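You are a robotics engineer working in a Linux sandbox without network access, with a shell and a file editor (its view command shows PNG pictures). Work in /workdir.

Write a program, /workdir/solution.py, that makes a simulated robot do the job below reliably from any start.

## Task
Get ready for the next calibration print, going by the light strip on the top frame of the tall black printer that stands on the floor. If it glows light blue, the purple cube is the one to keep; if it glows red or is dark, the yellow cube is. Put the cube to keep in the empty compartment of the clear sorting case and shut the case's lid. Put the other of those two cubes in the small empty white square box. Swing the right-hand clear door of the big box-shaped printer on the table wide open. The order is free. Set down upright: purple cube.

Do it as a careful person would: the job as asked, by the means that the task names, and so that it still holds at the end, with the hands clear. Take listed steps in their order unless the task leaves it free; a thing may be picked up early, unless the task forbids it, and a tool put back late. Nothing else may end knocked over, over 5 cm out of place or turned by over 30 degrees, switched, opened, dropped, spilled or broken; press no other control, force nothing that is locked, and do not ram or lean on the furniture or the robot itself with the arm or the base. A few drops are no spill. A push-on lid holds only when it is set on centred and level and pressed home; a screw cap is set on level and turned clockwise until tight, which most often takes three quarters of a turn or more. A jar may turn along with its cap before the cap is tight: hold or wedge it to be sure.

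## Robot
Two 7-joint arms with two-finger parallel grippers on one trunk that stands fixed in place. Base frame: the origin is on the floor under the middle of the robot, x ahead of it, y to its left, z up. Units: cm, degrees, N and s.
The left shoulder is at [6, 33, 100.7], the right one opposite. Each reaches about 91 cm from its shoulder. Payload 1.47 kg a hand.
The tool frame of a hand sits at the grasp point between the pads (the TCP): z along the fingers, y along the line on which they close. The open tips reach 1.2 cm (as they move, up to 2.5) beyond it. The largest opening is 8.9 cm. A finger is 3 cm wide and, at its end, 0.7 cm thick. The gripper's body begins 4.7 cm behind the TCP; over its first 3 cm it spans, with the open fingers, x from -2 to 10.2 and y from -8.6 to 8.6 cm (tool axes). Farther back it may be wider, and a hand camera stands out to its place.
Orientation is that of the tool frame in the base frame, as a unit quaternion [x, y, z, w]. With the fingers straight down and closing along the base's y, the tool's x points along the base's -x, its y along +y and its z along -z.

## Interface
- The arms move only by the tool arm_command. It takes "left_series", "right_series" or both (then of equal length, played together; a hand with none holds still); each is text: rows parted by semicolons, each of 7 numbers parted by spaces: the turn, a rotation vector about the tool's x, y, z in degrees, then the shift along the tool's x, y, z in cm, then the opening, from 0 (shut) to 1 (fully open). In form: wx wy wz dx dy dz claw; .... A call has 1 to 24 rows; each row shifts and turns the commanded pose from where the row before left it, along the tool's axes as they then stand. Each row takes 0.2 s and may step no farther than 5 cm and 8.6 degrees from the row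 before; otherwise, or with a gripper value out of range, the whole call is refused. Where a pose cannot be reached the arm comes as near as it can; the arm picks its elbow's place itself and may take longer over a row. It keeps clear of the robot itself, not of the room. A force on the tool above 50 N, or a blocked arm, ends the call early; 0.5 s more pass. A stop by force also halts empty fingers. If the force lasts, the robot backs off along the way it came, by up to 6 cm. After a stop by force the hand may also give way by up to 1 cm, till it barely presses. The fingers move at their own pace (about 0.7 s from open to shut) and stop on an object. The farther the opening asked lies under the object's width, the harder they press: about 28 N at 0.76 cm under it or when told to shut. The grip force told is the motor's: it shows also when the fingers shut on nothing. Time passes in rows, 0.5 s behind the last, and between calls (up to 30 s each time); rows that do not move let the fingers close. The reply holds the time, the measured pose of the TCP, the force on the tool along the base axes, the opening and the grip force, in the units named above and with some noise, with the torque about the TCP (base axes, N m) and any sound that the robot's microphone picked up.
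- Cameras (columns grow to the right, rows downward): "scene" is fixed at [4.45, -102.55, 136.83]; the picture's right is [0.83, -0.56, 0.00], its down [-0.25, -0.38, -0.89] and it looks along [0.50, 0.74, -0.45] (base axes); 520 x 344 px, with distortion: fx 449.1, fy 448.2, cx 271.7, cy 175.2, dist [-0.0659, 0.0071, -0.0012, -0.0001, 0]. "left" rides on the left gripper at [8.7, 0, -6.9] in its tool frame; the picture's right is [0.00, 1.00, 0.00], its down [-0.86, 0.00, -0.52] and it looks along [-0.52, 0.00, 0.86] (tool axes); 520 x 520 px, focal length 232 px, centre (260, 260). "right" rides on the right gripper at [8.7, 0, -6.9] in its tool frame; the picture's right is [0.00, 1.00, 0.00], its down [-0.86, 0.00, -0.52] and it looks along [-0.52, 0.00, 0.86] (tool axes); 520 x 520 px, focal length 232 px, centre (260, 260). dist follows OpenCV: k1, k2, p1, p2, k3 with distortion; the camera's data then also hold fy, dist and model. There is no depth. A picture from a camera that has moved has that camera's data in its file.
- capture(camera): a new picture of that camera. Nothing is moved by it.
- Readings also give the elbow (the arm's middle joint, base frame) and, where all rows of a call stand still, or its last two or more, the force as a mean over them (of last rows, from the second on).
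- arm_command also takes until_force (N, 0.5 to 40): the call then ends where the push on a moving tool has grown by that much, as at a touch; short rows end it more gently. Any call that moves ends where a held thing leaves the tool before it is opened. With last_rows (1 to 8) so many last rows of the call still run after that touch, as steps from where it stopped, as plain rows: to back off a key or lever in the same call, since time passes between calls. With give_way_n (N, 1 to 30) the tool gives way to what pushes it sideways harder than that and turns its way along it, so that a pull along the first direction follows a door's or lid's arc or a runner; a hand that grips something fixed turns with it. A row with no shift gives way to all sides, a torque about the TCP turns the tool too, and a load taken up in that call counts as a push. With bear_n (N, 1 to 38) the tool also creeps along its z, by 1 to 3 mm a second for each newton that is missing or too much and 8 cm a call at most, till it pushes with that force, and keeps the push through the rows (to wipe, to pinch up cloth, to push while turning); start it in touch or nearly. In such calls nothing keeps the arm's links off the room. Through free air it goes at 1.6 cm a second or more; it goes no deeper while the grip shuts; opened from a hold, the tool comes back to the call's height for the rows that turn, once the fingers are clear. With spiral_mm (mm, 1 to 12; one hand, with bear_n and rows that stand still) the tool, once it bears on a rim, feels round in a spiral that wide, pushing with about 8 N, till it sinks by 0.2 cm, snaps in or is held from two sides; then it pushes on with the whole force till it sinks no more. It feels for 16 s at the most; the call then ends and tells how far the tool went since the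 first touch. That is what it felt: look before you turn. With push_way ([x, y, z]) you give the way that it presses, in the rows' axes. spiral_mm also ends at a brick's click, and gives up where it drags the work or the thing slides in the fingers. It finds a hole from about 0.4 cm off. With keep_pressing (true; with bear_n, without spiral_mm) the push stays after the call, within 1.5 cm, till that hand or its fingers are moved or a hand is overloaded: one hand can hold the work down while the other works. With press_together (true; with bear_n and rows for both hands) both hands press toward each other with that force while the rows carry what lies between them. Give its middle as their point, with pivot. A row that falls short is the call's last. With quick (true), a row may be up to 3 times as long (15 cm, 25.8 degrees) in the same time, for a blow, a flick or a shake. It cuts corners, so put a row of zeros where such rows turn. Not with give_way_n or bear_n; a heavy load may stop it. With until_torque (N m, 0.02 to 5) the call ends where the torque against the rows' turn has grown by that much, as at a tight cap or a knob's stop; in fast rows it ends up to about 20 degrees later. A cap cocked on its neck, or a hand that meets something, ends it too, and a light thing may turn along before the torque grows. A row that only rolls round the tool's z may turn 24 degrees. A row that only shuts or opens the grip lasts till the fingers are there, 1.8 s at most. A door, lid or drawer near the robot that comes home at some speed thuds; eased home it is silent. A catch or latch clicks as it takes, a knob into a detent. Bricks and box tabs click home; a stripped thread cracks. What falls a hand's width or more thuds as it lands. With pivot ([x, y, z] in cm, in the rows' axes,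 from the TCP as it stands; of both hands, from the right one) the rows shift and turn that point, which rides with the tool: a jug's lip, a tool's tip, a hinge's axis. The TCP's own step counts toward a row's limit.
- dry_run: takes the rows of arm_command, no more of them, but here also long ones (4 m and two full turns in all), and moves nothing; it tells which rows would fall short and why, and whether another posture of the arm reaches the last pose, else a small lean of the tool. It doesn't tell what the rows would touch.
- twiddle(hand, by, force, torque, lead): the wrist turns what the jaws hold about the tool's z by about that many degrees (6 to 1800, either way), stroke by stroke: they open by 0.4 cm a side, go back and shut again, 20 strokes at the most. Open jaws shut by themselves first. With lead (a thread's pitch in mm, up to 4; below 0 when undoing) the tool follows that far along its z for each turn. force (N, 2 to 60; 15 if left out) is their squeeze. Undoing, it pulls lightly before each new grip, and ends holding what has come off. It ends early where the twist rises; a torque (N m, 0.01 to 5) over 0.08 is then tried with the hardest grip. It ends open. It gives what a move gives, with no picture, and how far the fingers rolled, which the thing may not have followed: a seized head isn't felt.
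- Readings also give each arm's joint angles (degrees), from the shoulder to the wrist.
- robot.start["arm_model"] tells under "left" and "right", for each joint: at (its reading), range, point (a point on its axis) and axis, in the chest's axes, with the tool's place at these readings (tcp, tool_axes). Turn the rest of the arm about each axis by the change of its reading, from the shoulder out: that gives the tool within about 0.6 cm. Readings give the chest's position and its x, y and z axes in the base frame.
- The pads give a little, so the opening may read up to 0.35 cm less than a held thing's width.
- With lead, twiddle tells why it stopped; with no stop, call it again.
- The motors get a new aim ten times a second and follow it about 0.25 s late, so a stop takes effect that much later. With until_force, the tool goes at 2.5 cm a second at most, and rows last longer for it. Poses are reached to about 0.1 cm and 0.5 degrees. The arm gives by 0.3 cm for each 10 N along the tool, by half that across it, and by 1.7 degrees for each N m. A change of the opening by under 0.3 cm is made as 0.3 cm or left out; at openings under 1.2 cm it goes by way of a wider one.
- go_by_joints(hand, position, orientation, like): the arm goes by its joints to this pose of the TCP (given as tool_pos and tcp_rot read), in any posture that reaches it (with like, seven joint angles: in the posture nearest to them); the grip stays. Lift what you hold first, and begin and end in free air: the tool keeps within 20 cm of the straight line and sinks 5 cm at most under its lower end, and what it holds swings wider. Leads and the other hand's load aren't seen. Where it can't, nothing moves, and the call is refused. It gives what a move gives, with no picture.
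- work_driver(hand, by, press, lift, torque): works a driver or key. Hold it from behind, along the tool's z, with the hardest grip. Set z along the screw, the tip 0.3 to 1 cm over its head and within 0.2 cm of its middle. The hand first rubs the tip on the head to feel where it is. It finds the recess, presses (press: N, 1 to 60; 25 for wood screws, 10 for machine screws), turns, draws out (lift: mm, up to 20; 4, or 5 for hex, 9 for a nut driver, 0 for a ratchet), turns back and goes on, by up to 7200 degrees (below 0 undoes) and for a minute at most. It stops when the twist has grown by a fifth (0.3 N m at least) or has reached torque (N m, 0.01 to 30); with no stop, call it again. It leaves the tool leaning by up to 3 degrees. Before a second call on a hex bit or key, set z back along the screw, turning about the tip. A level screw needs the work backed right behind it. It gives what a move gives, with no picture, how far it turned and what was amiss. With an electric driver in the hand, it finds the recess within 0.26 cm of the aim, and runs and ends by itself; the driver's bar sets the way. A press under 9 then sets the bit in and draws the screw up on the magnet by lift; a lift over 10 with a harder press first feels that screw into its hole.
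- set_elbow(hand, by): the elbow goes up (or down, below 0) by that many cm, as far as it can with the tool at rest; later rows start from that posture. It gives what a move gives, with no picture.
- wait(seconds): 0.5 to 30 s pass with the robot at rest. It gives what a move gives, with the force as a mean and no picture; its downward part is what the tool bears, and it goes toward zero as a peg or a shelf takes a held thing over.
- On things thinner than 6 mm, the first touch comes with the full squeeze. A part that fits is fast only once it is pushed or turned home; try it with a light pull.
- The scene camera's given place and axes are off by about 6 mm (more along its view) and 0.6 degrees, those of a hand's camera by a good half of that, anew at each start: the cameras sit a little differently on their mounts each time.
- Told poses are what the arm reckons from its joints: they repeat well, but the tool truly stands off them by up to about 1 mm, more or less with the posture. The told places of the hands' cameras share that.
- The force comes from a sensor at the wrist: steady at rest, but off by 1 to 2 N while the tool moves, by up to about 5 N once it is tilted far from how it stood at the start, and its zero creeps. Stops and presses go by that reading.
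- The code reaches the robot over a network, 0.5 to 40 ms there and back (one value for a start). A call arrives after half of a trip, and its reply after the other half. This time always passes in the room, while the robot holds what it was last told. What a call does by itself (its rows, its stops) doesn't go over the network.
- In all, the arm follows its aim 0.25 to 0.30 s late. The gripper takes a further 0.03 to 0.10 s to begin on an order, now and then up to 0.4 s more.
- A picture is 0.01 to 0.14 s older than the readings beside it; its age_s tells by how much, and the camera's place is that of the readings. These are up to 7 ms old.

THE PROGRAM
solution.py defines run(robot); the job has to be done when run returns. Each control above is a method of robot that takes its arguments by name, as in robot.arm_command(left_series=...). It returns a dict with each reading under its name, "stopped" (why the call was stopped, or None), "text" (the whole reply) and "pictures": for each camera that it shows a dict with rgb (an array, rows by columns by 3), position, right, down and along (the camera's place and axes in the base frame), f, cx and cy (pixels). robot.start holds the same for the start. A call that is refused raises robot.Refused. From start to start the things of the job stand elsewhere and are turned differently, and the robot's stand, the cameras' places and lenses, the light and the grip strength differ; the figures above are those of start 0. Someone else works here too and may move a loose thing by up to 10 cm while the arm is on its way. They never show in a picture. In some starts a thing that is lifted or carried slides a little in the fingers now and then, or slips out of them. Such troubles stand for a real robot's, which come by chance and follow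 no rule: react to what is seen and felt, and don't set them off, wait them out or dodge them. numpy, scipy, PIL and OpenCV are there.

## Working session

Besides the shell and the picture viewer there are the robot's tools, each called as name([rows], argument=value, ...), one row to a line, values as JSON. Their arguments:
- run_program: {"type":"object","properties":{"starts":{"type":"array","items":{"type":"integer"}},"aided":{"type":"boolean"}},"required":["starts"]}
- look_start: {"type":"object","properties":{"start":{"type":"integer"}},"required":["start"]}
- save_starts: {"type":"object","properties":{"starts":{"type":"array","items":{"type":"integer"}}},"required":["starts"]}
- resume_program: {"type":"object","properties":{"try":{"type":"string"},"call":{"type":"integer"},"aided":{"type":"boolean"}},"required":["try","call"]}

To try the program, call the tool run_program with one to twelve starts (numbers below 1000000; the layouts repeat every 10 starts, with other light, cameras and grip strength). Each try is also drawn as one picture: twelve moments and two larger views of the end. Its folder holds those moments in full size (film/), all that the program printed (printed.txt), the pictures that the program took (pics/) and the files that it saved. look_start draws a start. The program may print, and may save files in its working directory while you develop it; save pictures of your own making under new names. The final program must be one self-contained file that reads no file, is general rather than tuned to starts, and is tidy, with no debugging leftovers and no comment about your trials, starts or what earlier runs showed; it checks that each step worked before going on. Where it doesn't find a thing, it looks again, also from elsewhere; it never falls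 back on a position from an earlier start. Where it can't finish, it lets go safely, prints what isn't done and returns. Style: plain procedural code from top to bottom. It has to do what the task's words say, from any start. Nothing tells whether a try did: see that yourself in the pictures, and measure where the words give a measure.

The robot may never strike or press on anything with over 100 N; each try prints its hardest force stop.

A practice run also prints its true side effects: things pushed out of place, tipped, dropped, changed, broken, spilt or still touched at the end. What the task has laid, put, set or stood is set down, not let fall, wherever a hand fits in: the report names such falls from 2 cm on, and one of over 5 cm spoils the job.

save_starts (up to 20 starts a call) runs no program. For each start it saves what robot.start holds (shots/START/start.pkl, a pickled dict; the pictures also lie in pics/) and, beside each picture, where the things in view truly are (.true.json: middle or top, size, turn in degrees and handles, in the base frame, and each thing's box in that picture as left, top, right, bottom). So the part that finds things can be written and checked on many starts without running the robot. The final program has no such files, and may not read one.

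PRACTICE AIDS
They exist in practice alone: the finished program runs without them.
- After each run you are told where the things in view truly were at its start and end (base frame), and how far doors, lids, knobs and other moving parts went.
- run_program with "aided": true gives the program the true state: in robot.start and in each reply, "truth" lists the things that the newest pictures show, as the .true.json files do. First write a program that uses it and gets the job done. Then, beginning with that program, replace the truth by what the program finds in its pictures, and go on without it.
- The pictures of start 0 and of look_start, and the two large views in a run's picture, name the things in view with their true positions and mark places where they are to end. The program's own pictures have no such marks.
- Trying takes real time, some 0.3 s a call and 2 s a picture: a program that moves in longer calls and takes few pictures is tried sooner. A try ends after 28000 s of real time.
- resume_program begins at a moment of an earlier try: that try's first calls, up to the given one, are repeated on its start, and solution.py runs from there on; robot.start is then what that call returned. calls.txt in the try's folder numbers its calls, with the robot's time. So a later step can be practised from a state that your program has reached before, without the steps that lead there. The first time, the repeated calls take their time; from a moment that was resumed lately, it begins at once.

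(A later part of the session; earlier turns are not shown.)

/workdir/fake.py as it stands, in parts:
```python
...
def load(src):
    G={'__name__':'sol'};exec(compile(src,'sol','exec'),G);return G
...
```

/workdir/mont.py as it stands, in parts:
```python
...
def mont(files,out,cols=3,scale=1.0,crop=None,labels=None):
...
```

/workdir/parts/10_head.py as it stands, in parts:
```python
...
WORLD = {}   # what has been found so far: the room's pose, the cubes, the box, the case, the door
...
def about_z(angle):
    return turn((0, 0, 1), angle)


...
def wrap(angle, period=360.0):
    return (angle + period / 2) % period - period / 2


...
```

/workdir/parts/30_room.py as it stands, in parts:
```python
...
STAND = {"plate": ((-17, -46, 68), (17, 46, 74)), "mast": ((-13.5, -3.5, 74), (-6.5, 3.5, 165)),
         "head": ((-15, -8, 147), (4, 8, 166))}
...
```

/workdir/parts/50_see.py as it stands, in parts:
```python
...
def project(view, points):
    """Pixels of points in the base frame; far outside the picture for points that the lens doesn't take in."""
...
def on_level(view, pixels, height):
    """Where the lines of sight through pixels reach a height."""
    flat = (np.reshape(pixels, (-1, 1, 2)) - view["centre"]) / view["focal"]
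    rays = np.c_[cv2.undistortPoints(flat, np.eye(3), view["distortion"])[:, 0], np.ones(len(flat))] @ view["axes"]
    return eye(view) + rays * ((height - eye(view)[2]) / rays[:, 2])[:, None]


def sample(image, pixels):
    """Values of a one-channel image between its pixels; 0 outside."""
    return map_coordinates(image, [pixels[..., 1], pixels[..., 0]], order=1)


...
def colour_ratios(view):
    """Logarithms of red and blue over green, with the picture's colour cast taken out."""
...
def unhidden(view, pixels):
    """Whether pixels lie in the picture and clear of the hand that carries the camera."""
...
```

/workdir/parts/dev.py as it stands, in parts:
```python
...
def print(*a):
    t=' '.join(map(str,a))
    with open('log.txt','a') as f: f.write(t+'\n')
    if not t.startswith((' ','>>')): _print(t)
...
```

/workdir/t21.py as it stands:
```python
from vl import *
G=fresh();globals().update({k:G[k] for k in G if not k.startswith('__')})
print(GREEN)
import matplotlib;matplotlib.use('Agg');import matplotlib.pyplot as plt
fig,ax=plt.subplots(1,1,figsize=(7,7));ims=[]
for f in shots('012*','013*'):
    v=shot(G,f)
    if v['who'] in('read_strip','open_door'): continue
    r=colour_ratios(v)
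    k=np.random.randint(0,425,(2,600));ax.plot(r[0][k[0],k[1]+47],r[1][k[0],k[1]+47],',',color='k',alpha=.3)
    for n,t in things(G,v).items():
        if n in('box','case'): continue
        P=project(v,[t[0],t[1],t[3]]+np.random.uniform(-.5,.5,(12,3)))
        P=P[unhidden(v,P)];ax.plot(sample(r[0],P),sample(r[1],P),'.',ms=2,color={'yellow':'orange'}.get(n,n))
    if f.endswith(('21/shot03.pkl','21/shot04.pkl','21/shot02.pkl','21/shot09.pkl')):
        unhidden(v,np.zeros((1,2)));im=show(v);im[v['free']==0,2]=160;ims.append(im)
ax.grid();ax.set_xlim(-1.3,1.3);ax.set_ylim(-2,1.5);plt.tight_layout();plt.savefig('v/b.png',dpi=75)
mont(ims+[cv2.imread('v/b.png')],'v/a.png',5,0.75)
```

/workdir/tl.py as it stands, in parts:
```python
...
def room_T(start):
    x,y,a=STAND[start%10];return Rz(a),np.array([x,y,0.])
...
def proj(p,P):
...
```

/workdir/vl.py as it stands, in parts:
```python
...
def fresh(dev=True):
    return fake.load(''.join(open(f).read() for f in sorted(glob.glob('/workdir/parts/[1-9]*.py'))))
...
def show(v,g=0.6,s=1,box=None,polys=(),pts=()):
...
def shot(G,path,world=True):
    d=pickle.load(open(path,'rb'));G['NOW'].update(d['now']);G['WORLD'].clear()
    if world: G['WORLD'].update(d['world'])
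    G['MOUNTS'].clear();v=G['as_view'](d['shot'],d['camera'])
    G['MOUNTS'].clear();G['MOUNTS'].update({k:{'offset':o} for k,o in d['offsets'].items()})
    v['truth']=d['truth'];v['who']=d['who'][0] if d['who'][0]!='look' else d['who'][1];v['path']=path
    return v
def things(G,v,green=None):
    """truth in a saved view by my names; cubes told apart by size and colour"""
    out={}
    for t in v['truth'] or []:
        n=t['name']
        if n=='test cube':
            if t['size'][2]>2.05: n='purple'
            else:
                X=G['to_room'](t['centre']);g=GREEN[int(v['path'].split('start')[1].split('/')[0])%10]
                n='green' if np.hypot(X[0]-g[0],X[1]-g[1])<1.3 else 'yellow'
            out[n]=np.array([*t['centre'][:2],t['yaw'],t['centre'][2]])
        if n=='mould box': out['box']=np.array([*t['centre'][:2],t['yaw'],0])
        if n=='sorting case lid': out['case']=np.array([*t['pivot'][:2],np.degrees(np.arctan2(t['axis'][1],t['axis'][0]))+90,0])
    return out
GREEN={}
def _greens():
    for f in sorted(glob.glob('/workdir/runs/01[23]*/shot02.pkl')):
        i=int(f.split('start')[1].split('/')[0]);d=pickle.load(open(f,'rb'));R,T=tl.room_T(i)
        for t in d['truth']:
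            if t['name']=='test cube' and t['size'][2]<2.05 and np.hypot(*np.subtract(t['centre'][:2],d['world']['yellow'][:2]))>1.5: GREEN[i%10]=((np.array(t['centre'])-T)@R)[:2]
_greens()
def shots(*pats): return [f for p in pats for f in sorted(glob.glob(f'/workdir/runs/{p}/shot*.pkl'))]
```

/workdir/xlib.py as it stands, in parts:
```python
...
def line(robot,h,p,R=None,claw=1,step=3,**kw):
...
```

```bash
cd /workdir && cat parts/70_lid.py parts/80_door.py; cat fake.py; cat tl.py mont.py
```

```text
# ---------------------------------------------------------------- the lid

LID_REACH = 11.5    # from the hinge to where the fingertips bear on the lid
LID_PRESS = 10.0    # the lid is pushed by its arc down to this angle, and from there straight down
PUSHING_LID = {"opening": 0, "close": True, "without": ("lid", "purple", "yellow"), "touching": ("case",)}


def lid_pose(push, angle, back=0.0):
    """The pose of the shut fingers with their lower corner on the lid's arc, or drawn back from there."""
    origin, rot = lid_frame(angle)
    corner = origin + LID_REACH * rot[..., 0] + np.asarray(push["side"])[..., None] * rot[..., 1]
    pos, tool = tip_pose(corner, WORLD["case"][2] + 180 + push["swivel"], push["tilt"], push["flipped"], 0)
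    return pos - back * tool[..., 2], tool


def plan_lid_push():
    """Choose how to hook the shut fingers over the lid's upper edge and draw it forward and down."""
    names = ("start", "side", "swivel", "tilt", "flipped")
    pushes = dict(zip(names, grid(WORLD["lid"] + np.array([12, 16, 20, 25]), np.arange(-7, 7.1, 1.75), (-20, 0, 20),
                                  np.arange(5, 46, 5), (0, 1))))
    free = {"opening": 0, "close": True}
    plans = []
    for hand in HANDS:
        q, index = postures(hand, *lid_pose(pushes, pushes["start"]), step=12)
        pick = some(len(q), 15000)
        if not len(pick):
            continue
        q, index = q[pick], index[pick]
        gap = clearance(hand, q, **free)
        cost = 0.06 * abs(pushes["side"]) + 0.015 * abs(pushes["swivel"]) + 0.01 * abs(pushes["tilt"] - 20)
        pick = np.argsort(cost[index] - merit(hand, q, gap) + RNG.uniform(0, 0.5, len(q)))[:800]
        q, push, cost = q[pick], {name: values[index[pick]] for name, values in pushes.items()}, cost[index[pick]]
        trail, entry = rehearse(hand, q, [(*lid_pose(push, push["start"], back), free) for back in (0, 1.5, 3, 5)])
        arc = rehearse(hand, q, [(*lid_pose(push, share * push["start"]), PUSHING_LID) for share in np.linspace(1, 0, 13)])[1]
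        gap = np.minimum(entry.min(0), arc.min(0))
        score = np.where(gap > LEAST_GAP, merit(hand, q, gap) - cost, -np.inf)
        best = score.argmax()
        if np.isfinite(score[best]):
            plans.append({"score": score[best], "gap": gap[best], "hand": hand, "outside": trail[-1, best],
                          **{name: values[best] for name, values in push.items()}})
    return max(plans, key=lambda plan: plan["score"], default=None)


def press_lid(robot, push):
    """Press the lowered lid home. Returns the height at which it then bears, over that of a shut lid."""
    hand, (pos, rot), clicks = push["hand"], lid_pose(push, 0.0), NOW["clicks"]
    for depth, force in ((0.4, 3), (0.2, 20), (0.6, 30), (1.0, 38)):
        touched = move(robot, hand, pos - depth * UP, rot, 0, step=0.08, until_force=force)["stopped"]
        height = hand_pose(hand)[0][2] - pos[2]
        if NOW["clicks"] > clicks or (force == 3 and (height < 0.3 or not touched)):
            break
    return height


def shut_lid(robot, cube):
    """Draw the lid down and press it until it clicks."""
    felt_shut = 0
    for _ in range(5):
        push = plan_lid_push()
        if push is None:
            raise Trouble("the lid can't be reached")
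        hand, before, clicks = push["hand"], WORLD["case"], NOW["clicks"]
        leave(robot, hand, close=True)
        set_opening(robot, hand, 0)
        travel(robot, hand, push["outside"], close=True)
        if not note_things(picture(robot, hand)) & {"case", cube}:
            note_things(picture(robot, "scene"))
        shift, turned = shift_of("case", before)
        if np.linalg.norm(shift) > 1 or abs(turned) > 6:
            continue
        angles, reached = np.linspace(push["start"], LID_PRESS, 41), 0
        if not move(robot, hand, *lid_pose(push, angles[0]), 0, step=0.4, until_force=3)["stopped"]:
            reached = lead(robot, hand, *lid_pose(push, angles[1:]), 0, PUSHING_LID, until_force=10)
        WORLD["lid"] = min(WORLD["lid"], angles[reached]) if angles[reached] > 45 else LID_OPEN
        if reached == len(angles) - 1:
            height = press_lid(robot, push)
            felt_shut += -0.1 < height < 0.35
            if felt_shut == 2 or (NOW["clicks"] > clicks and height < 0.45):
                WORLD["lid"] = 0.0
        pos, rot = hand_pose(hand)
        move(robot, hand, pos + 2 * UP - 2 * rot[:, 2], rot, 0, step=0.5)
        if WORLD["lid"] == 0:
            return
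        search(robot, "case")
    raise Trouble("the lid would not click shut")


# ---------------------------------------------------------------- the door

DOOR_GOAL = DOOR_STOP - 4
HANDLE_OPENING, HANDLE_WIDTH = 5.0, 1.8
HANDLE_DEPTH = 1.5                       # from the fingertips back to the bar's middle
DOOR_YIELD = np.array([0, 0.01, 0.01])   # cm given for each N felt: along the swing, along the door, upward


def handle_pose(grip, angle, back=0.0):
    """The tool pose that holds the door's handle at a door angle, or one drawn back from there."""
    origin, rot = door_frame(angle)
    tool = rot @ pointing(grip["swivel"], grip["tilt"], grip["flipped"])
    bar = origin + rot @ HANDLE + np.asarray(grip["rise"])[..., None] * UP
    return bar - tool[..., 2] * (tip_reach(HANDLE_WIDTH) - HANDLE_DEPTH + back), tool


def door_step(grip, angle, back=None):
    """A step for rehearse(): the handle held, or the open hand drawn back from it. The other arm is taken to be away."""
    scene = {"opening": HANDLE_WIDTH if back is None else HANDLE_OPENING, "close": True, "touching": ("handle",),
             "instead": door_blocks(angle), "without": ("other arm",)}
    return (*handle_pose(grip, angle, back or 0.0), scene)


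def plan_pull():
    """Choose the hand and the grip that take the door farthest open in one go."""
    grips = dict(zip(("swivel", "tilt", "flipped", "rise"),
                     grid(np.arange(-50, 51, 10), np.arange(40, 141, 10), (0, 1), (-1.5, 0, 1.5))))
    angles, plans = np.linspace(WORLD["door"], DOOR_GOAL, 2 + int(abs(DOOR_GOAL - WORLD["door"]) / 6)), []
    for hand in HANDS:
        q, index = postures(hand, *handle_pose(grips, angles[0]), step=12)
        pick = some(len(q), 12000)
        if not len(pick):
            continue
        pick = pick[clearance(hand, q[pick], **door_step(grips, angles[0], 0)[2]) > LEAST_GAP + 0.3]
        pick = pick[some(len(pick), 4000)]
        q, grip = q[pick], {name: values[index[pick]] for name, values in grips.items()}
        trail, gaps = rehearse(hand, q, [door_step(grip, angle) for angle in angles], LEAST_GAP + 0.3)
        last = np.maximum(np.isfinite(gaps).sum(0) - 1, 0)
        worth = (merit(hand, q, gaps.min(0, where=np.isfinite(gaps), initial=9))
                 - 0.015 * abs(grip["swivel"]) - 0.01 * abs(grip["tilt"] - 90))
        best = np.argsort(-angles[last] / 8 - worth)[:60]
        shaken = np.repeat(best, 8)
        steps = [door_step({name: values[shaken] for name, values in grip.items()}, angle) for angle in angles]
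        reached = np.isfinite(rehearse(hand, q[shaken], steps, LEAST_GAP, jitter=1.5)[1]).sum(0).reshape(-1, 8).mean(1)
        for k, count in zip(best, reached):
            one = {name: values[k] for name, values in grip.items()}
            entry, way_back = (rehearse(hand, trail[n, k][None], [door_step(one, angles[n], back) for back in (0, 2, 4)])
                               for n in (0, last[k]))
            if last[k] > 0 and min(entry[1].min(), way_back[1].min()) > LEAST_GAP:
                plans.append({"score": worth[k] + 0.75 * min(count, last[k] + 1), "hand": hand,
                              "outside": entry[0][-1, 0], "end": angles[last[k]], **one})
    return max(plans, key=lambda plan: plan["score"], default=None)


def holds_handle(hand):
    return abs(NOW[hand + "_opening"] - HANDLE_WIDTH) < 0.5


def felt_door_angle(grip):
    """The door's angle, going by the place of the hand that holds it."""
    now, shut = (pos - WORLD["hinge"] for pos in (hand_pose(grip["hand"])[0], handle_pose(grip, 0.0)[0]))
    return wrap(np.degrees(np.arctan2(now[1], now[0]) - np.arctan2(shut[1], shut[0])))


def pull_door(robot, grip):
    """Grip the handle and lead it round the hinge, giving way to what the wrist feels. Ends with the hand drawn back."""
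    hand = grip["hand"]
    set_opening(robot, hand, HANDLE_OPENING)
    blocked = move(robot, hand, *handle_pose(grip, WORLD["door"]), HANDLE_OPENING, step=0.4, until_force=5)["stopped"]
    unloaded = np.array(NOW[hand + "_contact_force"]) @ door_frame(WORLD["door"])[1]
    if not blocked:
        order(robot, "arm_command", **{hand + "_series": "; ".join(["0 0 0 0 0 0 0"] * 6)}, give_way_n=4)
    start = WORLD["door"]
    while not blocked and holds_handle(hand) and start < DOOR_GOAL:
        angles = np.linspace(start, min(start + np.clip(2 * start, 2, 7), DOOR_GOAL), 5)
        ahead = [door_step(grip, angle) for angle in angles[2::2]] + [door_step(grip, angles[-1], back) for back in (2, 4)]
        if rehearse(hand, joints(hand)[None], ahead)[1].min() < LEAST_GAP - 0.1:
            break
        places, rots = map(np.array, zip(*[handle_pose(grip, angle) for angle in angles]))
        frames = door_frame(angles)[1]
        push = np.array(NOW[hand + "_contact_force"]) @ frames[0] - unloaded
        offset = (hand_pose(hand)[0] - places[0]) @ frames[0] * [0, 1, 1] + DOOR_YIELD * push
        blocked = run_poses(robot, hand, (places + frames @ offset)[1:], rots[1:], 0)["stopped"]
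        start = angles[-1]
        if holds_handle(hand):
            WORLD["door"] = felt_door_angle(grip)
    set_opening(robot, hand, HANDLE_OPENING)
    pos, rot = hand_pose(hand)
    move(robot, hand, pos - 4 * rot[:, 2], rot, HANDLE_OPENING, step=0.5, until_force=8)


def open_door(robot):
    """Swing the door open, in as many pulls as the arms' reach calls for."""
    for _ in range(8):
        grip = plan_pull()
        if grip is None:
            break
        hand = grip["hand"]
        park(robot, HANDS[1 - HANDS.index(hand)])
        leave(robot, hand, close=True)
        set_opening(robot, hand, HANDLE_OPENING)
        travel(robot, hand, grip["outside"], close=True)
        find_handle(picture(robot, hand))
        pull_door(robot, grip)
        find_handle(picture(robot, hand))
        leave(robot, hand, close=True)
        if WORLD["door"] > DOOR_GOAL - 6:
            return
    raise Trouble(f"the door stands at about {WORLD['door']:.0f} degrees")
"""kinematic stand-in for the robot, for trying planners offline"""
import pickle,json,glob,numpy as np
from scipy.spatial.transform import Rotation
def load(src):
    G={'__name__':'sol'};exec(compile(src,'sol','exec'),G);return G
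class Fake:
    class Refused(Exception):pass
    def __init__(s,G,i):
        s.G=G;s.start=pickle.load(open(f'/workdir/shots/{i}/start.pkl','rb'))
        T=[]
        for f in glob.glob(f'/workdir/shots/{i}/pics/*scene.true.json'):T+=json.load(open(f))['things']
        s.start['truth']=T;s.S=dict(s.start);s.S['text']='';G['NOW'].update(s.start)
    def put(s,h,q):
        p,R=s.G['tool_pose'](h,q)
        s.S.update({h+'_joint angles':list(q),h+'_tool_pos':list(map(float,p[0].round(2))),h+'_tcp_rot':Rotation.from_matrix(R[0]).as_quat().tolist(),'stopped':None,'time':s.S['time']+1})
        return dict(s.S)
    def go_by_joints(s,hand,position,orientation,like): return s.put(hand,np.array(like))
    def arm_command(s,**a):
        h='left' if 'left_series' in a else 'right';q=np.array(s.S[h+'_joint angles'])
        p,R=s.G['tool_pose'](h,q);p,R=p[0],R[0]
        for row in a[h+'_series'].split(';'):
            v=np.array(row.split(),float);p=p+R@v[3:6];R=R@Rotation.from_rotvec(v[:3],degrees=True).as_matrix()
            q,m=s.G['follow'](h,q,p[None],R[None]);q=q[0]
        s.S[h+'_opening']=v[6]*8.9
        return s.put(h,q)
    def capture(s,camera): return {'pictures':{camera:s.start['pictures'][camera]}}
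    def wait(s,**a): return dict(s.S)
if __name__=='__main__':
    import sys
    for i in sys.argv[1:]:
        G=load(open('/workdir/solution.py').read());G['run'](Fake(G,int(i)))
import pickle,json,numpy as np,cv2,glob,os
from scipy.spatial.transform import Rotation as Rot
from mont import mont
# room frame := base frame of layout 0 ; base = Rz(yaw) room + t
def Rz(d):
    a=np.radians(d);c,s=np.cos(a),np.sin(a);return np.array([[c,-s,0],[s,c,0],[0,0,1.]])
STAND={0:(0,0,0),1:(5,0,0),3:(-10,-5,0),4:(0,5,0),5:(5,0,0),6:(0,5,0),7:(0,5,0),8:(0,5,0),9:(0,0,0)}
_t=-Rz(45)@np.array([-15,-30,0]);STAND[2]=(_t[0],_t[1],45)
def room_T(start):
    x,y,a=STAND[start%10];return Rz(a),np.array([x,y,0.])
def to_room(pic,start):
    R,t=room_T(start);p=dict(pic)
    p['position']=R.T@(np.array(pic['position'])-t)
    for k in('right','down','along'):p[k]=R.T@np.array(pic[k])
    return p
def st(i): return pickle.load(open(f'/workdir/shots/{i}/start.pkl','rb'))
def sp(i,c): return to_room(st(i)['pictures'][c],i)
def loadpic(path,start=None):
    p=json.load(open(path[:-4]+'.json'))
    for k in('position','right','down','along'):p[k]=np.array(p[k],float)
    p['rgb']=cv2.imread(path)[:,:,::-1].copy()
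    return p if start is None else to_room(p,start)
def proj(p,P):
    P=np.atleast_2d(np.asarray(P,float))-p['position']
    z=P@p['along'];x=P@p['right']/z;y=P@p['down']/z
    if 'dist' in p:
        k1,k2,p1,p2,k3=p['dist'];r=x*x+y*y;g=1+k1*r+k2*r*r+k3*r**3
        x,y=x*g+2*p1*x*y+p2*(r+2*x*x),y*g+p1*(r+2*y*y)+2*p2*x*y
    uv=np.stack([p['cx']+p['f']*x,p['cy']+p.get('fy',p['f'])*y],1)
    uv[z<0.5]=np.nan
    return uv
def ray(p,u,v):
    x=(u-p['cx'])/p['f'];y=(v-p['cy'])/p.get('fy',p['f'])
    if 'dist' in p:
        x,y=cv2.undistortPoints(np.array([[[x,y]]],float),np.eye(3),np.array(p['dist']))[0,0]
    d=p['along']+x*p['right']+y*p['down'];return d/np.linalg.norm(d)
def onz(p,u,v,z):
    d=ray(p,u,v);return p['position']+d*(z-p['position'][2])/d[2]
def onx(p,u,v,x):
    d=ray(p,u,v);return p['position']+d*(x-p['position'][0])/d[0]
def ony(p,u,v,y):
    d=ray(p,u,v);return p['position']+d*(y-p['position'][1])/d[1]
def tri(obs):
    A=np.zeros((3,3));b=np.zeros(3)
    for p,u,v in obs:
        d=ray(p,u,v);M=np.eye(3)-np.outer(d,d);A+=M;b+=M@p['position']
    X=np.linalg.solve(A,b)
    return X.round(2),[round(float(np.linalg.norm(proj(p,X)[0]-(u,v))),1) for p,u,v in obs]
def zoom(p,box=None,s=3,grid=20,lines=(),pts=()):
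    im=p['rgb'][:,:,::-1]
    if box is None: box=(0,0,im.shape[1],im.shape[0])
    x0,y0,x1,y1=box
    im=cv2.resize(np.ascontiguousarray(im[y0:y1,x0:x1]),None,fx=s,fy=s,interpolation=cv2.INTER_CUBIC)
    if grid:
        for x in range(-(-x0//grid)*grid,x1,grid):
            X=int((x-x0)*s);cv2.line(im,(X,0),(X,8),(0,255,255),1);cv2.putText(im,str(x),(X-10,20),0,0.36,(0,255,255),1)
            for y in range(-(-y0//grid)*grid,y1,grid): cv2.circle(im,(X,int((y-y0)*s)),1,(0,255,255),-1)
        for y in range(-(-y0//grid)*grid,y1,grid):
            Y=int((y-y0)*s);cv2.line(im,(0,Y),(8,Y),(0,255,255),1);cv2.putText(im,str(y),(10,Y+4),0,0.36,(0,255,255),1)
    for L in lines:
        a,b=np.array(L[0],float),np.array(L[1],float);col=L[2] if len(L)>2 else (0,0,255)
        uv=(proj(p,a+np.linspace(0,1,25)[:,None]*(b-a))-(x0,y0))*s
        for q,r in zip(uv,uv[1:]):
            if np.all(np.abs([q,r])<5000): cv2.line(im,tuple(np.int32(q*16)),tuple(np.int32(r*16)),col,1,cv2.LINE_AA,4)
    for P in pts:
        q=(proj(p,P)[0]-(x0,y0))*s
        if np.all(np.abs(q)<5000): cv2.drawMarker(im,tuple(np.int32(q)),(255,0,255),cv2.MARKER_CROSS,10,1)
    return im
def boxlines(c,h,yaw=0,col=(0,0,255)):
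    R=Rz(yaw);V=[np.array(c)+R@(np.array(h)*s) for s in [(a,b,d) for a in(-1,1) for b in(-1,1) for d in(-1,1)]]
    return [(V[i],V[j],col) for i in range(8) for j in range(i+1,8) if bin(i^j).count('1')==1]
def gam(p,g=0.6):
    q=dict(p);q['rgb']=(255*(p['rgb']/255.)**g).astype(np.uint8);return q
def rect(p,o,e1,e2,r1,r2,s=14,grid=5):
    a=np.arange(r1[0],r1[1],1/s);b=np.arange(r2[1],r2[0],-1/s)
    A,B=np.meshgrid(a,b);P=np.array(o)+A[...,None]*np.array(e1)+B[...,None]*np.array(e2)
    uv=np.nan_to_num(proj(p,P.reshape(-1,3)),nan=-9).reshape(*A.shape,2).astype(np.float32)-0.5
    im=cv2.remap(np.ascontiguousarray(p['rgb'][:,:,::-1]),uv[...,0],uv[...,1],cv2.INTER_CUBIC)
    if grid:
        for x in np.arange(np.ceil(r1[0]/grid)*grid,r1[1],grid):
            X=int((x-r1[0])*s);cv2.putText(im,'%g'%x,(X-8,12),0,0.42,(0,255,255),1)
            for y in np.arange(np.ceil(r2[0]/grid)*grid,r2[1],grid): cv2.drawMarker(im,(X,int((r2[1]-y)*s)),(0,0,255),cv2.MARKER_CROSS,5,1)
        for y in np.arange(np.ceil(r2[0]/grid)*grid,r2[1],grid): cv2.putText(im,'%g'%y,(2,int((r2[1]-y)*s)+4),0,0.42,(0,255,255),1)
    return im
import sys,cv2,numpy as np
def mont(files,out,cols=3,scale=1.0,crop=None,labels=None):
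    ims=[]
    for k,f in enumerate(files):
        im=cv2.imread(f) if isinstance(f,str) else f
        if crop: im=im[crop[1]:crop[3],crop[0]:crop[2]]
        im=cv2.resize(im,None,fx=scale,fy=scale,interpolation=cv2.INTER_CUBIC if scale>1 else cv2.INTER_AREA)
        if labels: cv2.putText(im,str(labels[k]),(4,16),0,0.55,(0,255,255),2)
        ims.append(im)
    h=max(i.shape[0] for i in ims);w=max(i.shape[1] for i in ims)
    rows=(len(ims)+cols-1)//cols
    M=np.zeros((rows*h,cols*w,3),np.uint8)
    for k,i in enumerate(ims):
        M[k//cols*h:k//cols*h+i.shape[0],k%cols*w:k%cols*w+i.shape[1]]=i
    cv2.imwrite(out,M)
```

```bash
cd /workdir && python - <<'E'
import glob,pickle,numpy as np,tl
np.set_printoptions(precision=1,suppress=True)
for f in sorted(glob.glob('runs/01[23]*/shot02.pkl')):
    i=int(f.split('start')[1].split('/')[0]);d=pickle.load(open(f,'rb'));R,T=tl.room_T(i)
    v=dict(d['shot'])
    for k in('position','right','down','along'):v[k]=np.array(v[k])
    print(i,d['who'],list(d['world']))
    for t in d['truth']:
        if t['name']=='test cube':
            u=tl.proj(v,t['centre'])[0].astype(int)
            print('   ',((np.array(t['centre'])-T)@R),t['size'],v['rgb'][u[1],u[0]], {k:t[k] for k in t if k not in('name','centre','size','box')})
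E
```

```text
4 ['look', 'survey'] ['door', 'lid', 'room', 'hinge', 'strip', 'purple', 'case', 'yellow', 'box', 'compartment']
    [ 63.3 -32.1  73.1] [2.0, 2.0, 2.1] [138 112 206] {'yaw': -122.0, 'tilt': 0, 'foot_top_z': [72.0, 74.1]}
    [ 68.2 -24.7  73. ] [2.0, 2.0, 2.0] [182 168  56] {'yaw': -150.0, 'tilt': 0, 'foot_top_z': [72.0, 74.0]}
    [ 72. -28.  73.] [2.0, 2.0, 2.0] [ 59 151  89] {'yaw': -90.0, 'tilt': 0, 'foot_top_z': [72.0, 74.0]}
5 ['look', 'survey'] ['door', 'lid', 'room', 'hinge', 'strip', 'purple', 'case', 'yellow', 'box', 'compartment']
    [ 74.2 -22.2  73.1] [2.0, 2.0, 2.1] [111  89 161] {'yaw': -26.0, 'tilt': 0, 'foot_top_z': [72.0, 74.1]}
    [ 79.6 -23.8  73. ] [2.0, 2.0, 2.0] [182 168  64] {'yaw': 124.0, 'tilt': 0, 'foot_top_z': [72.0, 74.0]}
    [ 72. -28.  73.] [2.0, 2.0, 2.0] [ 78 158 101] {'yaw': -90.0, 'tilt': 0, 'foot_top_z': [72.0, 74.0]}
20 ['look', 'survey'] ['door', 'lid', 'room', 'hinge', 'strip', 'purple', 'case', 'yellow', 'box', 'compartment']
    [ 63.4 -29.2  73.1] [2.0, 2.0, 2.1] [143 108 204] {'yaw': -94.0, 'tilt': 0, 'foot_top_z': [72.0, 74.1]}
    [ 67.  -32.4  73. ] [2.0, 2.0, 2.0] [253 233 134] {'yaw': -3.0, 'tilt': 0, 'foot_top_z': [72.0, 74.0]}
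    [ 72. -28.  73.] [2.0, 2.0, 2.0] [111 203 141] {'yaw': -90.0, 'tilt': 0, 'foot_top_z': [72.0, 74.0]}
21 ['look', 'survey'] ['door', 'lid', 'room', 'hinge', 'strip', 'purple', 'case', 'yellow', 'box', 'compartment']
    [ 71.2 -31.6  73.1] [2.0, 2.0, 2.1] [147 114 198] {'yaw': -34.0, 'tilt': 0, 'foot_top_z': [72.0, 74.1]}
    [ 62.7 -25.4  73. ] [2.0, 2.0, 2.0] [37 37 44] {'yaw': 6.0, 'tilt': 0, 'foot_top_z': [72.0, 74.0]}
    [ 72. -28.  73.] [2.0, 2.0, 2.0] [101 173 112] {'yaw': -90.0, 'tilt': 0, 'foot_top_z': [72.0, 74.0]}
22 ['find_room', 'attempt'] ['door', 'lid', 'room']Traceback (most recent call last):
  File "<stdin>", line 11, in <module>
IndexError: index 538 is out of bounds for axis 1 with size 520
```

```bash
cd /workdir && python - <<'E'
import re
s=open('vl.py').read()
a=s.index('def _greens');b=s.index('_greens()\ndef shots')
s=s[:a]+'''def _greens():
    if os.path.exists('/workdir/greens.pkl'): GREEN.update(pickle.load(open('/workdir/greens.pkl','rb')));return
    for f in sorted(glob.glob('/workdir/runs/01[23]*/shot0[2345].pkl')):
        i=int(f.split('start')[1].split('/')[0]);d=pickle.load(open(f,'rb'));R,T=tl.room_T(i)
        c=[t for t in d['truth'] or [] if t['name']=='test cube']
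        if len(c)==3 and i%10 not in GREEN: GREEN[i%10]=((np.array(c[2]['centre'])-T)@R)[:2]
    pickle.dump(GREEN,open('/workdir/greens.pkl','wb'))
'''+s[b:]
s=s.replace("X=G['to_room'](t['centre']);g=GREEN[int(v['path'].split('start')[1].split('/')[0])%10]","i=int(v['path'].split('start')[1].split('/')[0]);R,T=tl.room_T(i);X=(np.array(t['centre'])-T)@R;g=GREEN[i%10]")
open('vl.py','w').write(s)
E
python t21.py; grep -n "locate_room" runs/013_start22/log.txt; ls runs/013_start22
```

```text
{4: array([ 72., -28.]), 5: array([ 72., -28.]), 0: array([ 72., -28.]), 1: array([ 72., -28.]), 2: array([ 71.97, -28.02]), 3: array([ 72., -28.]), 6: array([ 72., -28.]), 7: array([ 72., -28.]), 8: array([ 72., -28.]), 9: array([ 72., -28.])}
1:>> locate_room [] 1.3833489802611656 2.3s
6:>> locate_room [] 2.51014165486054 3.6s
calls.txt
film
film.png
log.txt
pics
printed.txt
shot01.pkl
shot02.pkl
shot03.pkl
shot04.pkl
shot05.pkl
shot06.pkl
shot07.pkl
shot08.pkl
shot09.pkl
shot10.pkl
shot11.pkl
shot12.pkl
shot13.pkl
solution.pyTraceback (most recent call last):
  File "/workdir/t21.py", line 4, in <module>
    import matplotlib;matplotlib.use('Agg');import matplotlib.pyplot as plt
    ^^^^^^^^^^^^^^^^^
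ModuleNotFoundError: No module named 'matplotlib'
```

```bash
cd /workdir && cat > t21.py <<'E'
from vl import *
G=fresh();globals().update({k:G[k] for k in G if not k.startswith('__')})
ims=[];C=np.full((520,520,3),255,np.uint8)
def pl(a,b,c):
    for x,y in zip(a,b): cv2.circle(C,(int(260+x*170),int(220-y*150)),1,c,-1)
for k in(-1,-.5,0,.5,1):
    cv2.line(C,(int(260+k*170),0),(int(260+k*170),520),(200,)*3);cv2.line(C,(0,int(220-k*150)),(520,int(220-k*150)),(200,)*3)
pts=[]
for f in shots('012*','013*'):
    v=shot(G,f)
    if v['who'] in('read_strip','open_door','find_room'): continue
    r=colour_ratios(v)
    k=np.random.randint(0,425,(2,200));pl(r[0][k[0],k[1]+47],r[1][k[0],k[1]+47],(90,90,90))
    for n,t in things(G,v).items():
        if n in('box','case'): continue
        P=project(v,[t[0],t[1],t[3]]+np.random.uniform(-.5,.5,(12,3)))
        P=P[unhidden(v,P)];pts.append((sample(r[0],P),sample(r[1],P),{'yellow':(0,180,255),'purple':(255,0,160),'green':(0,200,0)}[n]))
    if f.endswith(('21/shot03.pkl','21/shot04.pkl','21/shot02.pkl','21/shot05.pkl','21/shot09.pkl')):
        unhidden(v,np.zeros((1,2)));im=show(v);im[v['free']==0,2]=160;ims.append(im)
for p in pts: pl(*p)
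mont(ims+[C],'v/a.png',3,0.9)
E
python t21.py
```

```text
(no output)
```

View /workdir/v/a.png

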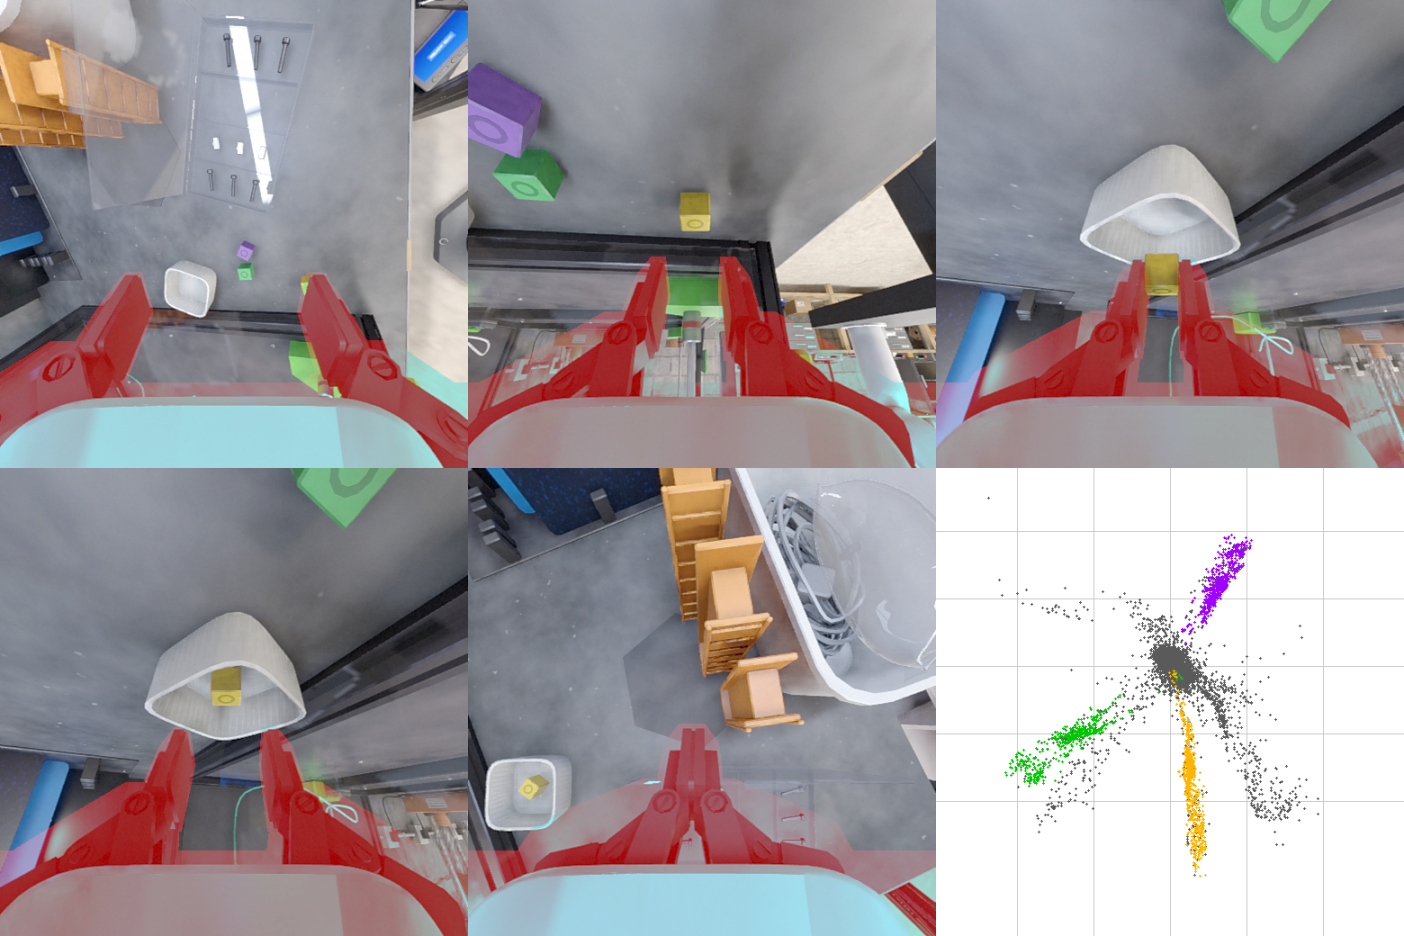

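```bash
cd /workdir && cat > t22.py <<'E'
from vl import *
G=fresh();globals().update({k:G[k] for k in G if not k.startswith('__')})
ims=[]
for f in shots('012*','013*'):
    v=shot(G,f)
    if v['who']!='survey': continue
    i=int(f.split('start')[1].split('/')[0]);R,T=tl.room_T(i);ya=tl.STAND[i%10][2]
    print(i,{n:np.r_[((np.r_[t[:2],0]-T)@R)[:2],wrap(t[2]-ya,360 if n=='case' else 90)].round(1).tolist() for n,t in things(G,v).items() if n!='green'},'room err',(np.array(WORLD['room'])-tl.STAND[i%10]).round(2))
    t=things(G,v)['case'];s=17
    a,b=np.meshgrid(np.arange(-13,13,1/s),np.arange(-4,15,1/s))
    P=np.stack([b,a,0*a+2.2],-1)@about_z(t[2]).T+[t[0],t[1],72]
    uv=project(v,P).astype(np.float32)
    im=cv2.remap(np.ascontiguousarray(v['rgb'][:,:,::-1]),uv[...,0],uv[...,1],cv2.INTER_CUBIC)
    m=np.median(im);ims.append(np.uint8(np.clip((im-m)*2.2+128,0,255)))
mont(ims[:9],'v/a.png',3,1)
E
python t22.py
```

```text
4 {'purple': [63.3, -32.1, -32.0], 'case': [74.3, -51.1, 155.7], 'yellow': [68.2, -24.7, 30.0], 'box': [85.9, -28.0, -3.0]} room err [-0.07  0.02 -0.05]
5 {'purple': [74.2, -22.2, -26.0], 'case': [74.3, -51.1, 155.7], 'yellow': [79.6, -23.8, 34.0], 'box': [86.9, -34.5, -8.0]} room err [-0.12  0.3  -0.1 ]
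20 {'purple': [63.4, -29.2, -4.0], 'case': [74.3, -51.1, 155.7], 'yellow': [67.0, -32.4, -3.0], 'box': [86.3, -32.1, -26.0]} room err [-0.12  0.17  0.06]
21 {'purple': [71.2, -31.6, -34.0], 'case': [74.3, -51.1, 155.7], 'yellow': [62.7, -25.4, 6.0], 'box': [82.8, -25.6, -23.0]} room err [ 0.3  -0.14  0.14]
22 {'purple': [63.7, -34.2, -38.0], 'case': [74.4, -51.1, 156.2], 'yellow': [67.2, -23.6, -33.0], 'box': [85.1, -27.8, 31.0]} room err [-0.08  0.12 -0.04]
23 {'purple': [78.0, -32.9, -38.0], 'case': [74.3, -51.1, 155.7], 'yellow': [78.9, -26.7, -30.0], 'box': [87.2, -32.2, 20.0]} room err [ 0.37 -0.4   0.1 ]
26 {'purple': [61.3, -32.2, -22.0], 'case': [74.3, -51.1, 155.7], 'yellow': [80.1, -32.2, -18.0], 'box': [84.1, -24.9, 5.0]} room err [-0.07  0.03 -0.05]
27 {'purple': [71.5, -32.0, 26.0], 'case': [74.3, -51.1, 155.7], 'yellow': [66.4, -30.5, 14.0], 'box': [86.9, -30.8, 26.0]} room err [ 0.19  0.25 -0.13]
28 {'purple': [69.2, -31.9, -14.0], 'case': [74.3, -51.1, 155.7], 'yellow': [64.4, -31.2, -32.0], 'box': [87.7, -27.7, 25.0]} room err [ 0.13  0.33 -0.03]
29 {'purple': [61.2, -32.1, 33.0], 'case': [74.3, -51.1, 155.7], 'yellow': [68.9, -24.2, -33.0], 'box': [83.8, -30.1, -3.0]} room err [-0.04  0.37 -0.25]
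```

View /workdir/v/a.png

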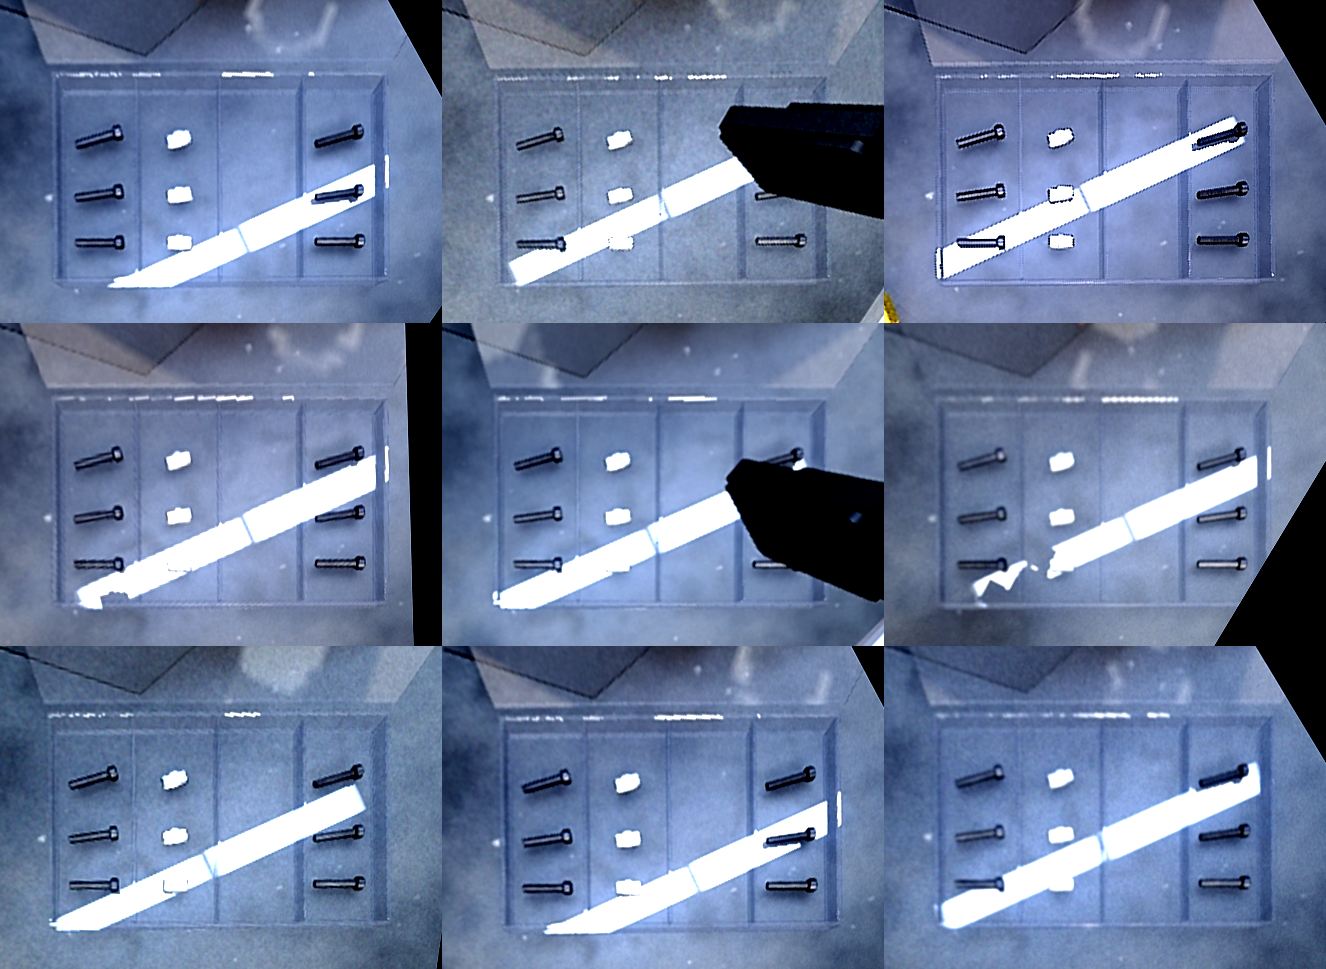

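```bash
cd /workdir && cat > t23.py <<'E'
from vl import *
G=fresh();globals().update({k:G[k] for k in G if not k.startswith('__')})
ims=[];ims2=[]
def ring(half,r,z):
    a=np.linspace(0,90,6);P=[]
    for k in range(4): P+=list((np.c_[half-r+r*np.cos(np.radians(a)),half-r+r*np.sin(np.radians(a)),0*a+z])@about_z(90*k).T)
    return np.array(P+P[:1])
for f in shots('012*','013*'):
    v=shot(G,f);T=things(G,v)
    if v['who'] not in('survey','carry_cube') or 'box' not in T: continue
    t=T['box'];s=22
    if v['who']=='carry_cube' and np.hypot(*(v['tool'][0][:2]-t[:2]))>6: continue
    a,b=np.meshgrid(np.arange(-6.2,6.2,1/s),np.arange(-6.2,6.2,1/s))
    P=np.stack([b,a,0*a+3.5],-1)@about_z(t[2]).T+[t[0],t[1],72]
    uv=project(v,P).astype(np.float32)
    im=cv2.remap(np.ascontiguousarray(v['rgb'][:,:,::-1]),uv[...,0],uv[...,1],cv2.INTER_CUBIC)
    for half,r,z,c in((4.2,1.7,3.5,(0,0,255)),(4.0,1.6,0,(0,200,0))):
        Q=on_level(v,project(v,ring(half,r,z)@about_z(t[2]).T+[t[0],t[1],72]),75.5);Q=(Q-[t[0],t[1],72])@about_z(t[2])
        for q in Q: cv2.circle(im,(int((q[1]+6.2)*s),int((q[0]+6.2)*s)),1,c,-1)
    (ims if v['who']=='survey' else ims2).append(im)
mont(ims[:10]+ims2[:10],'v/a.png',5,1)
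E
python t23.py
```

```text
(no output)
```

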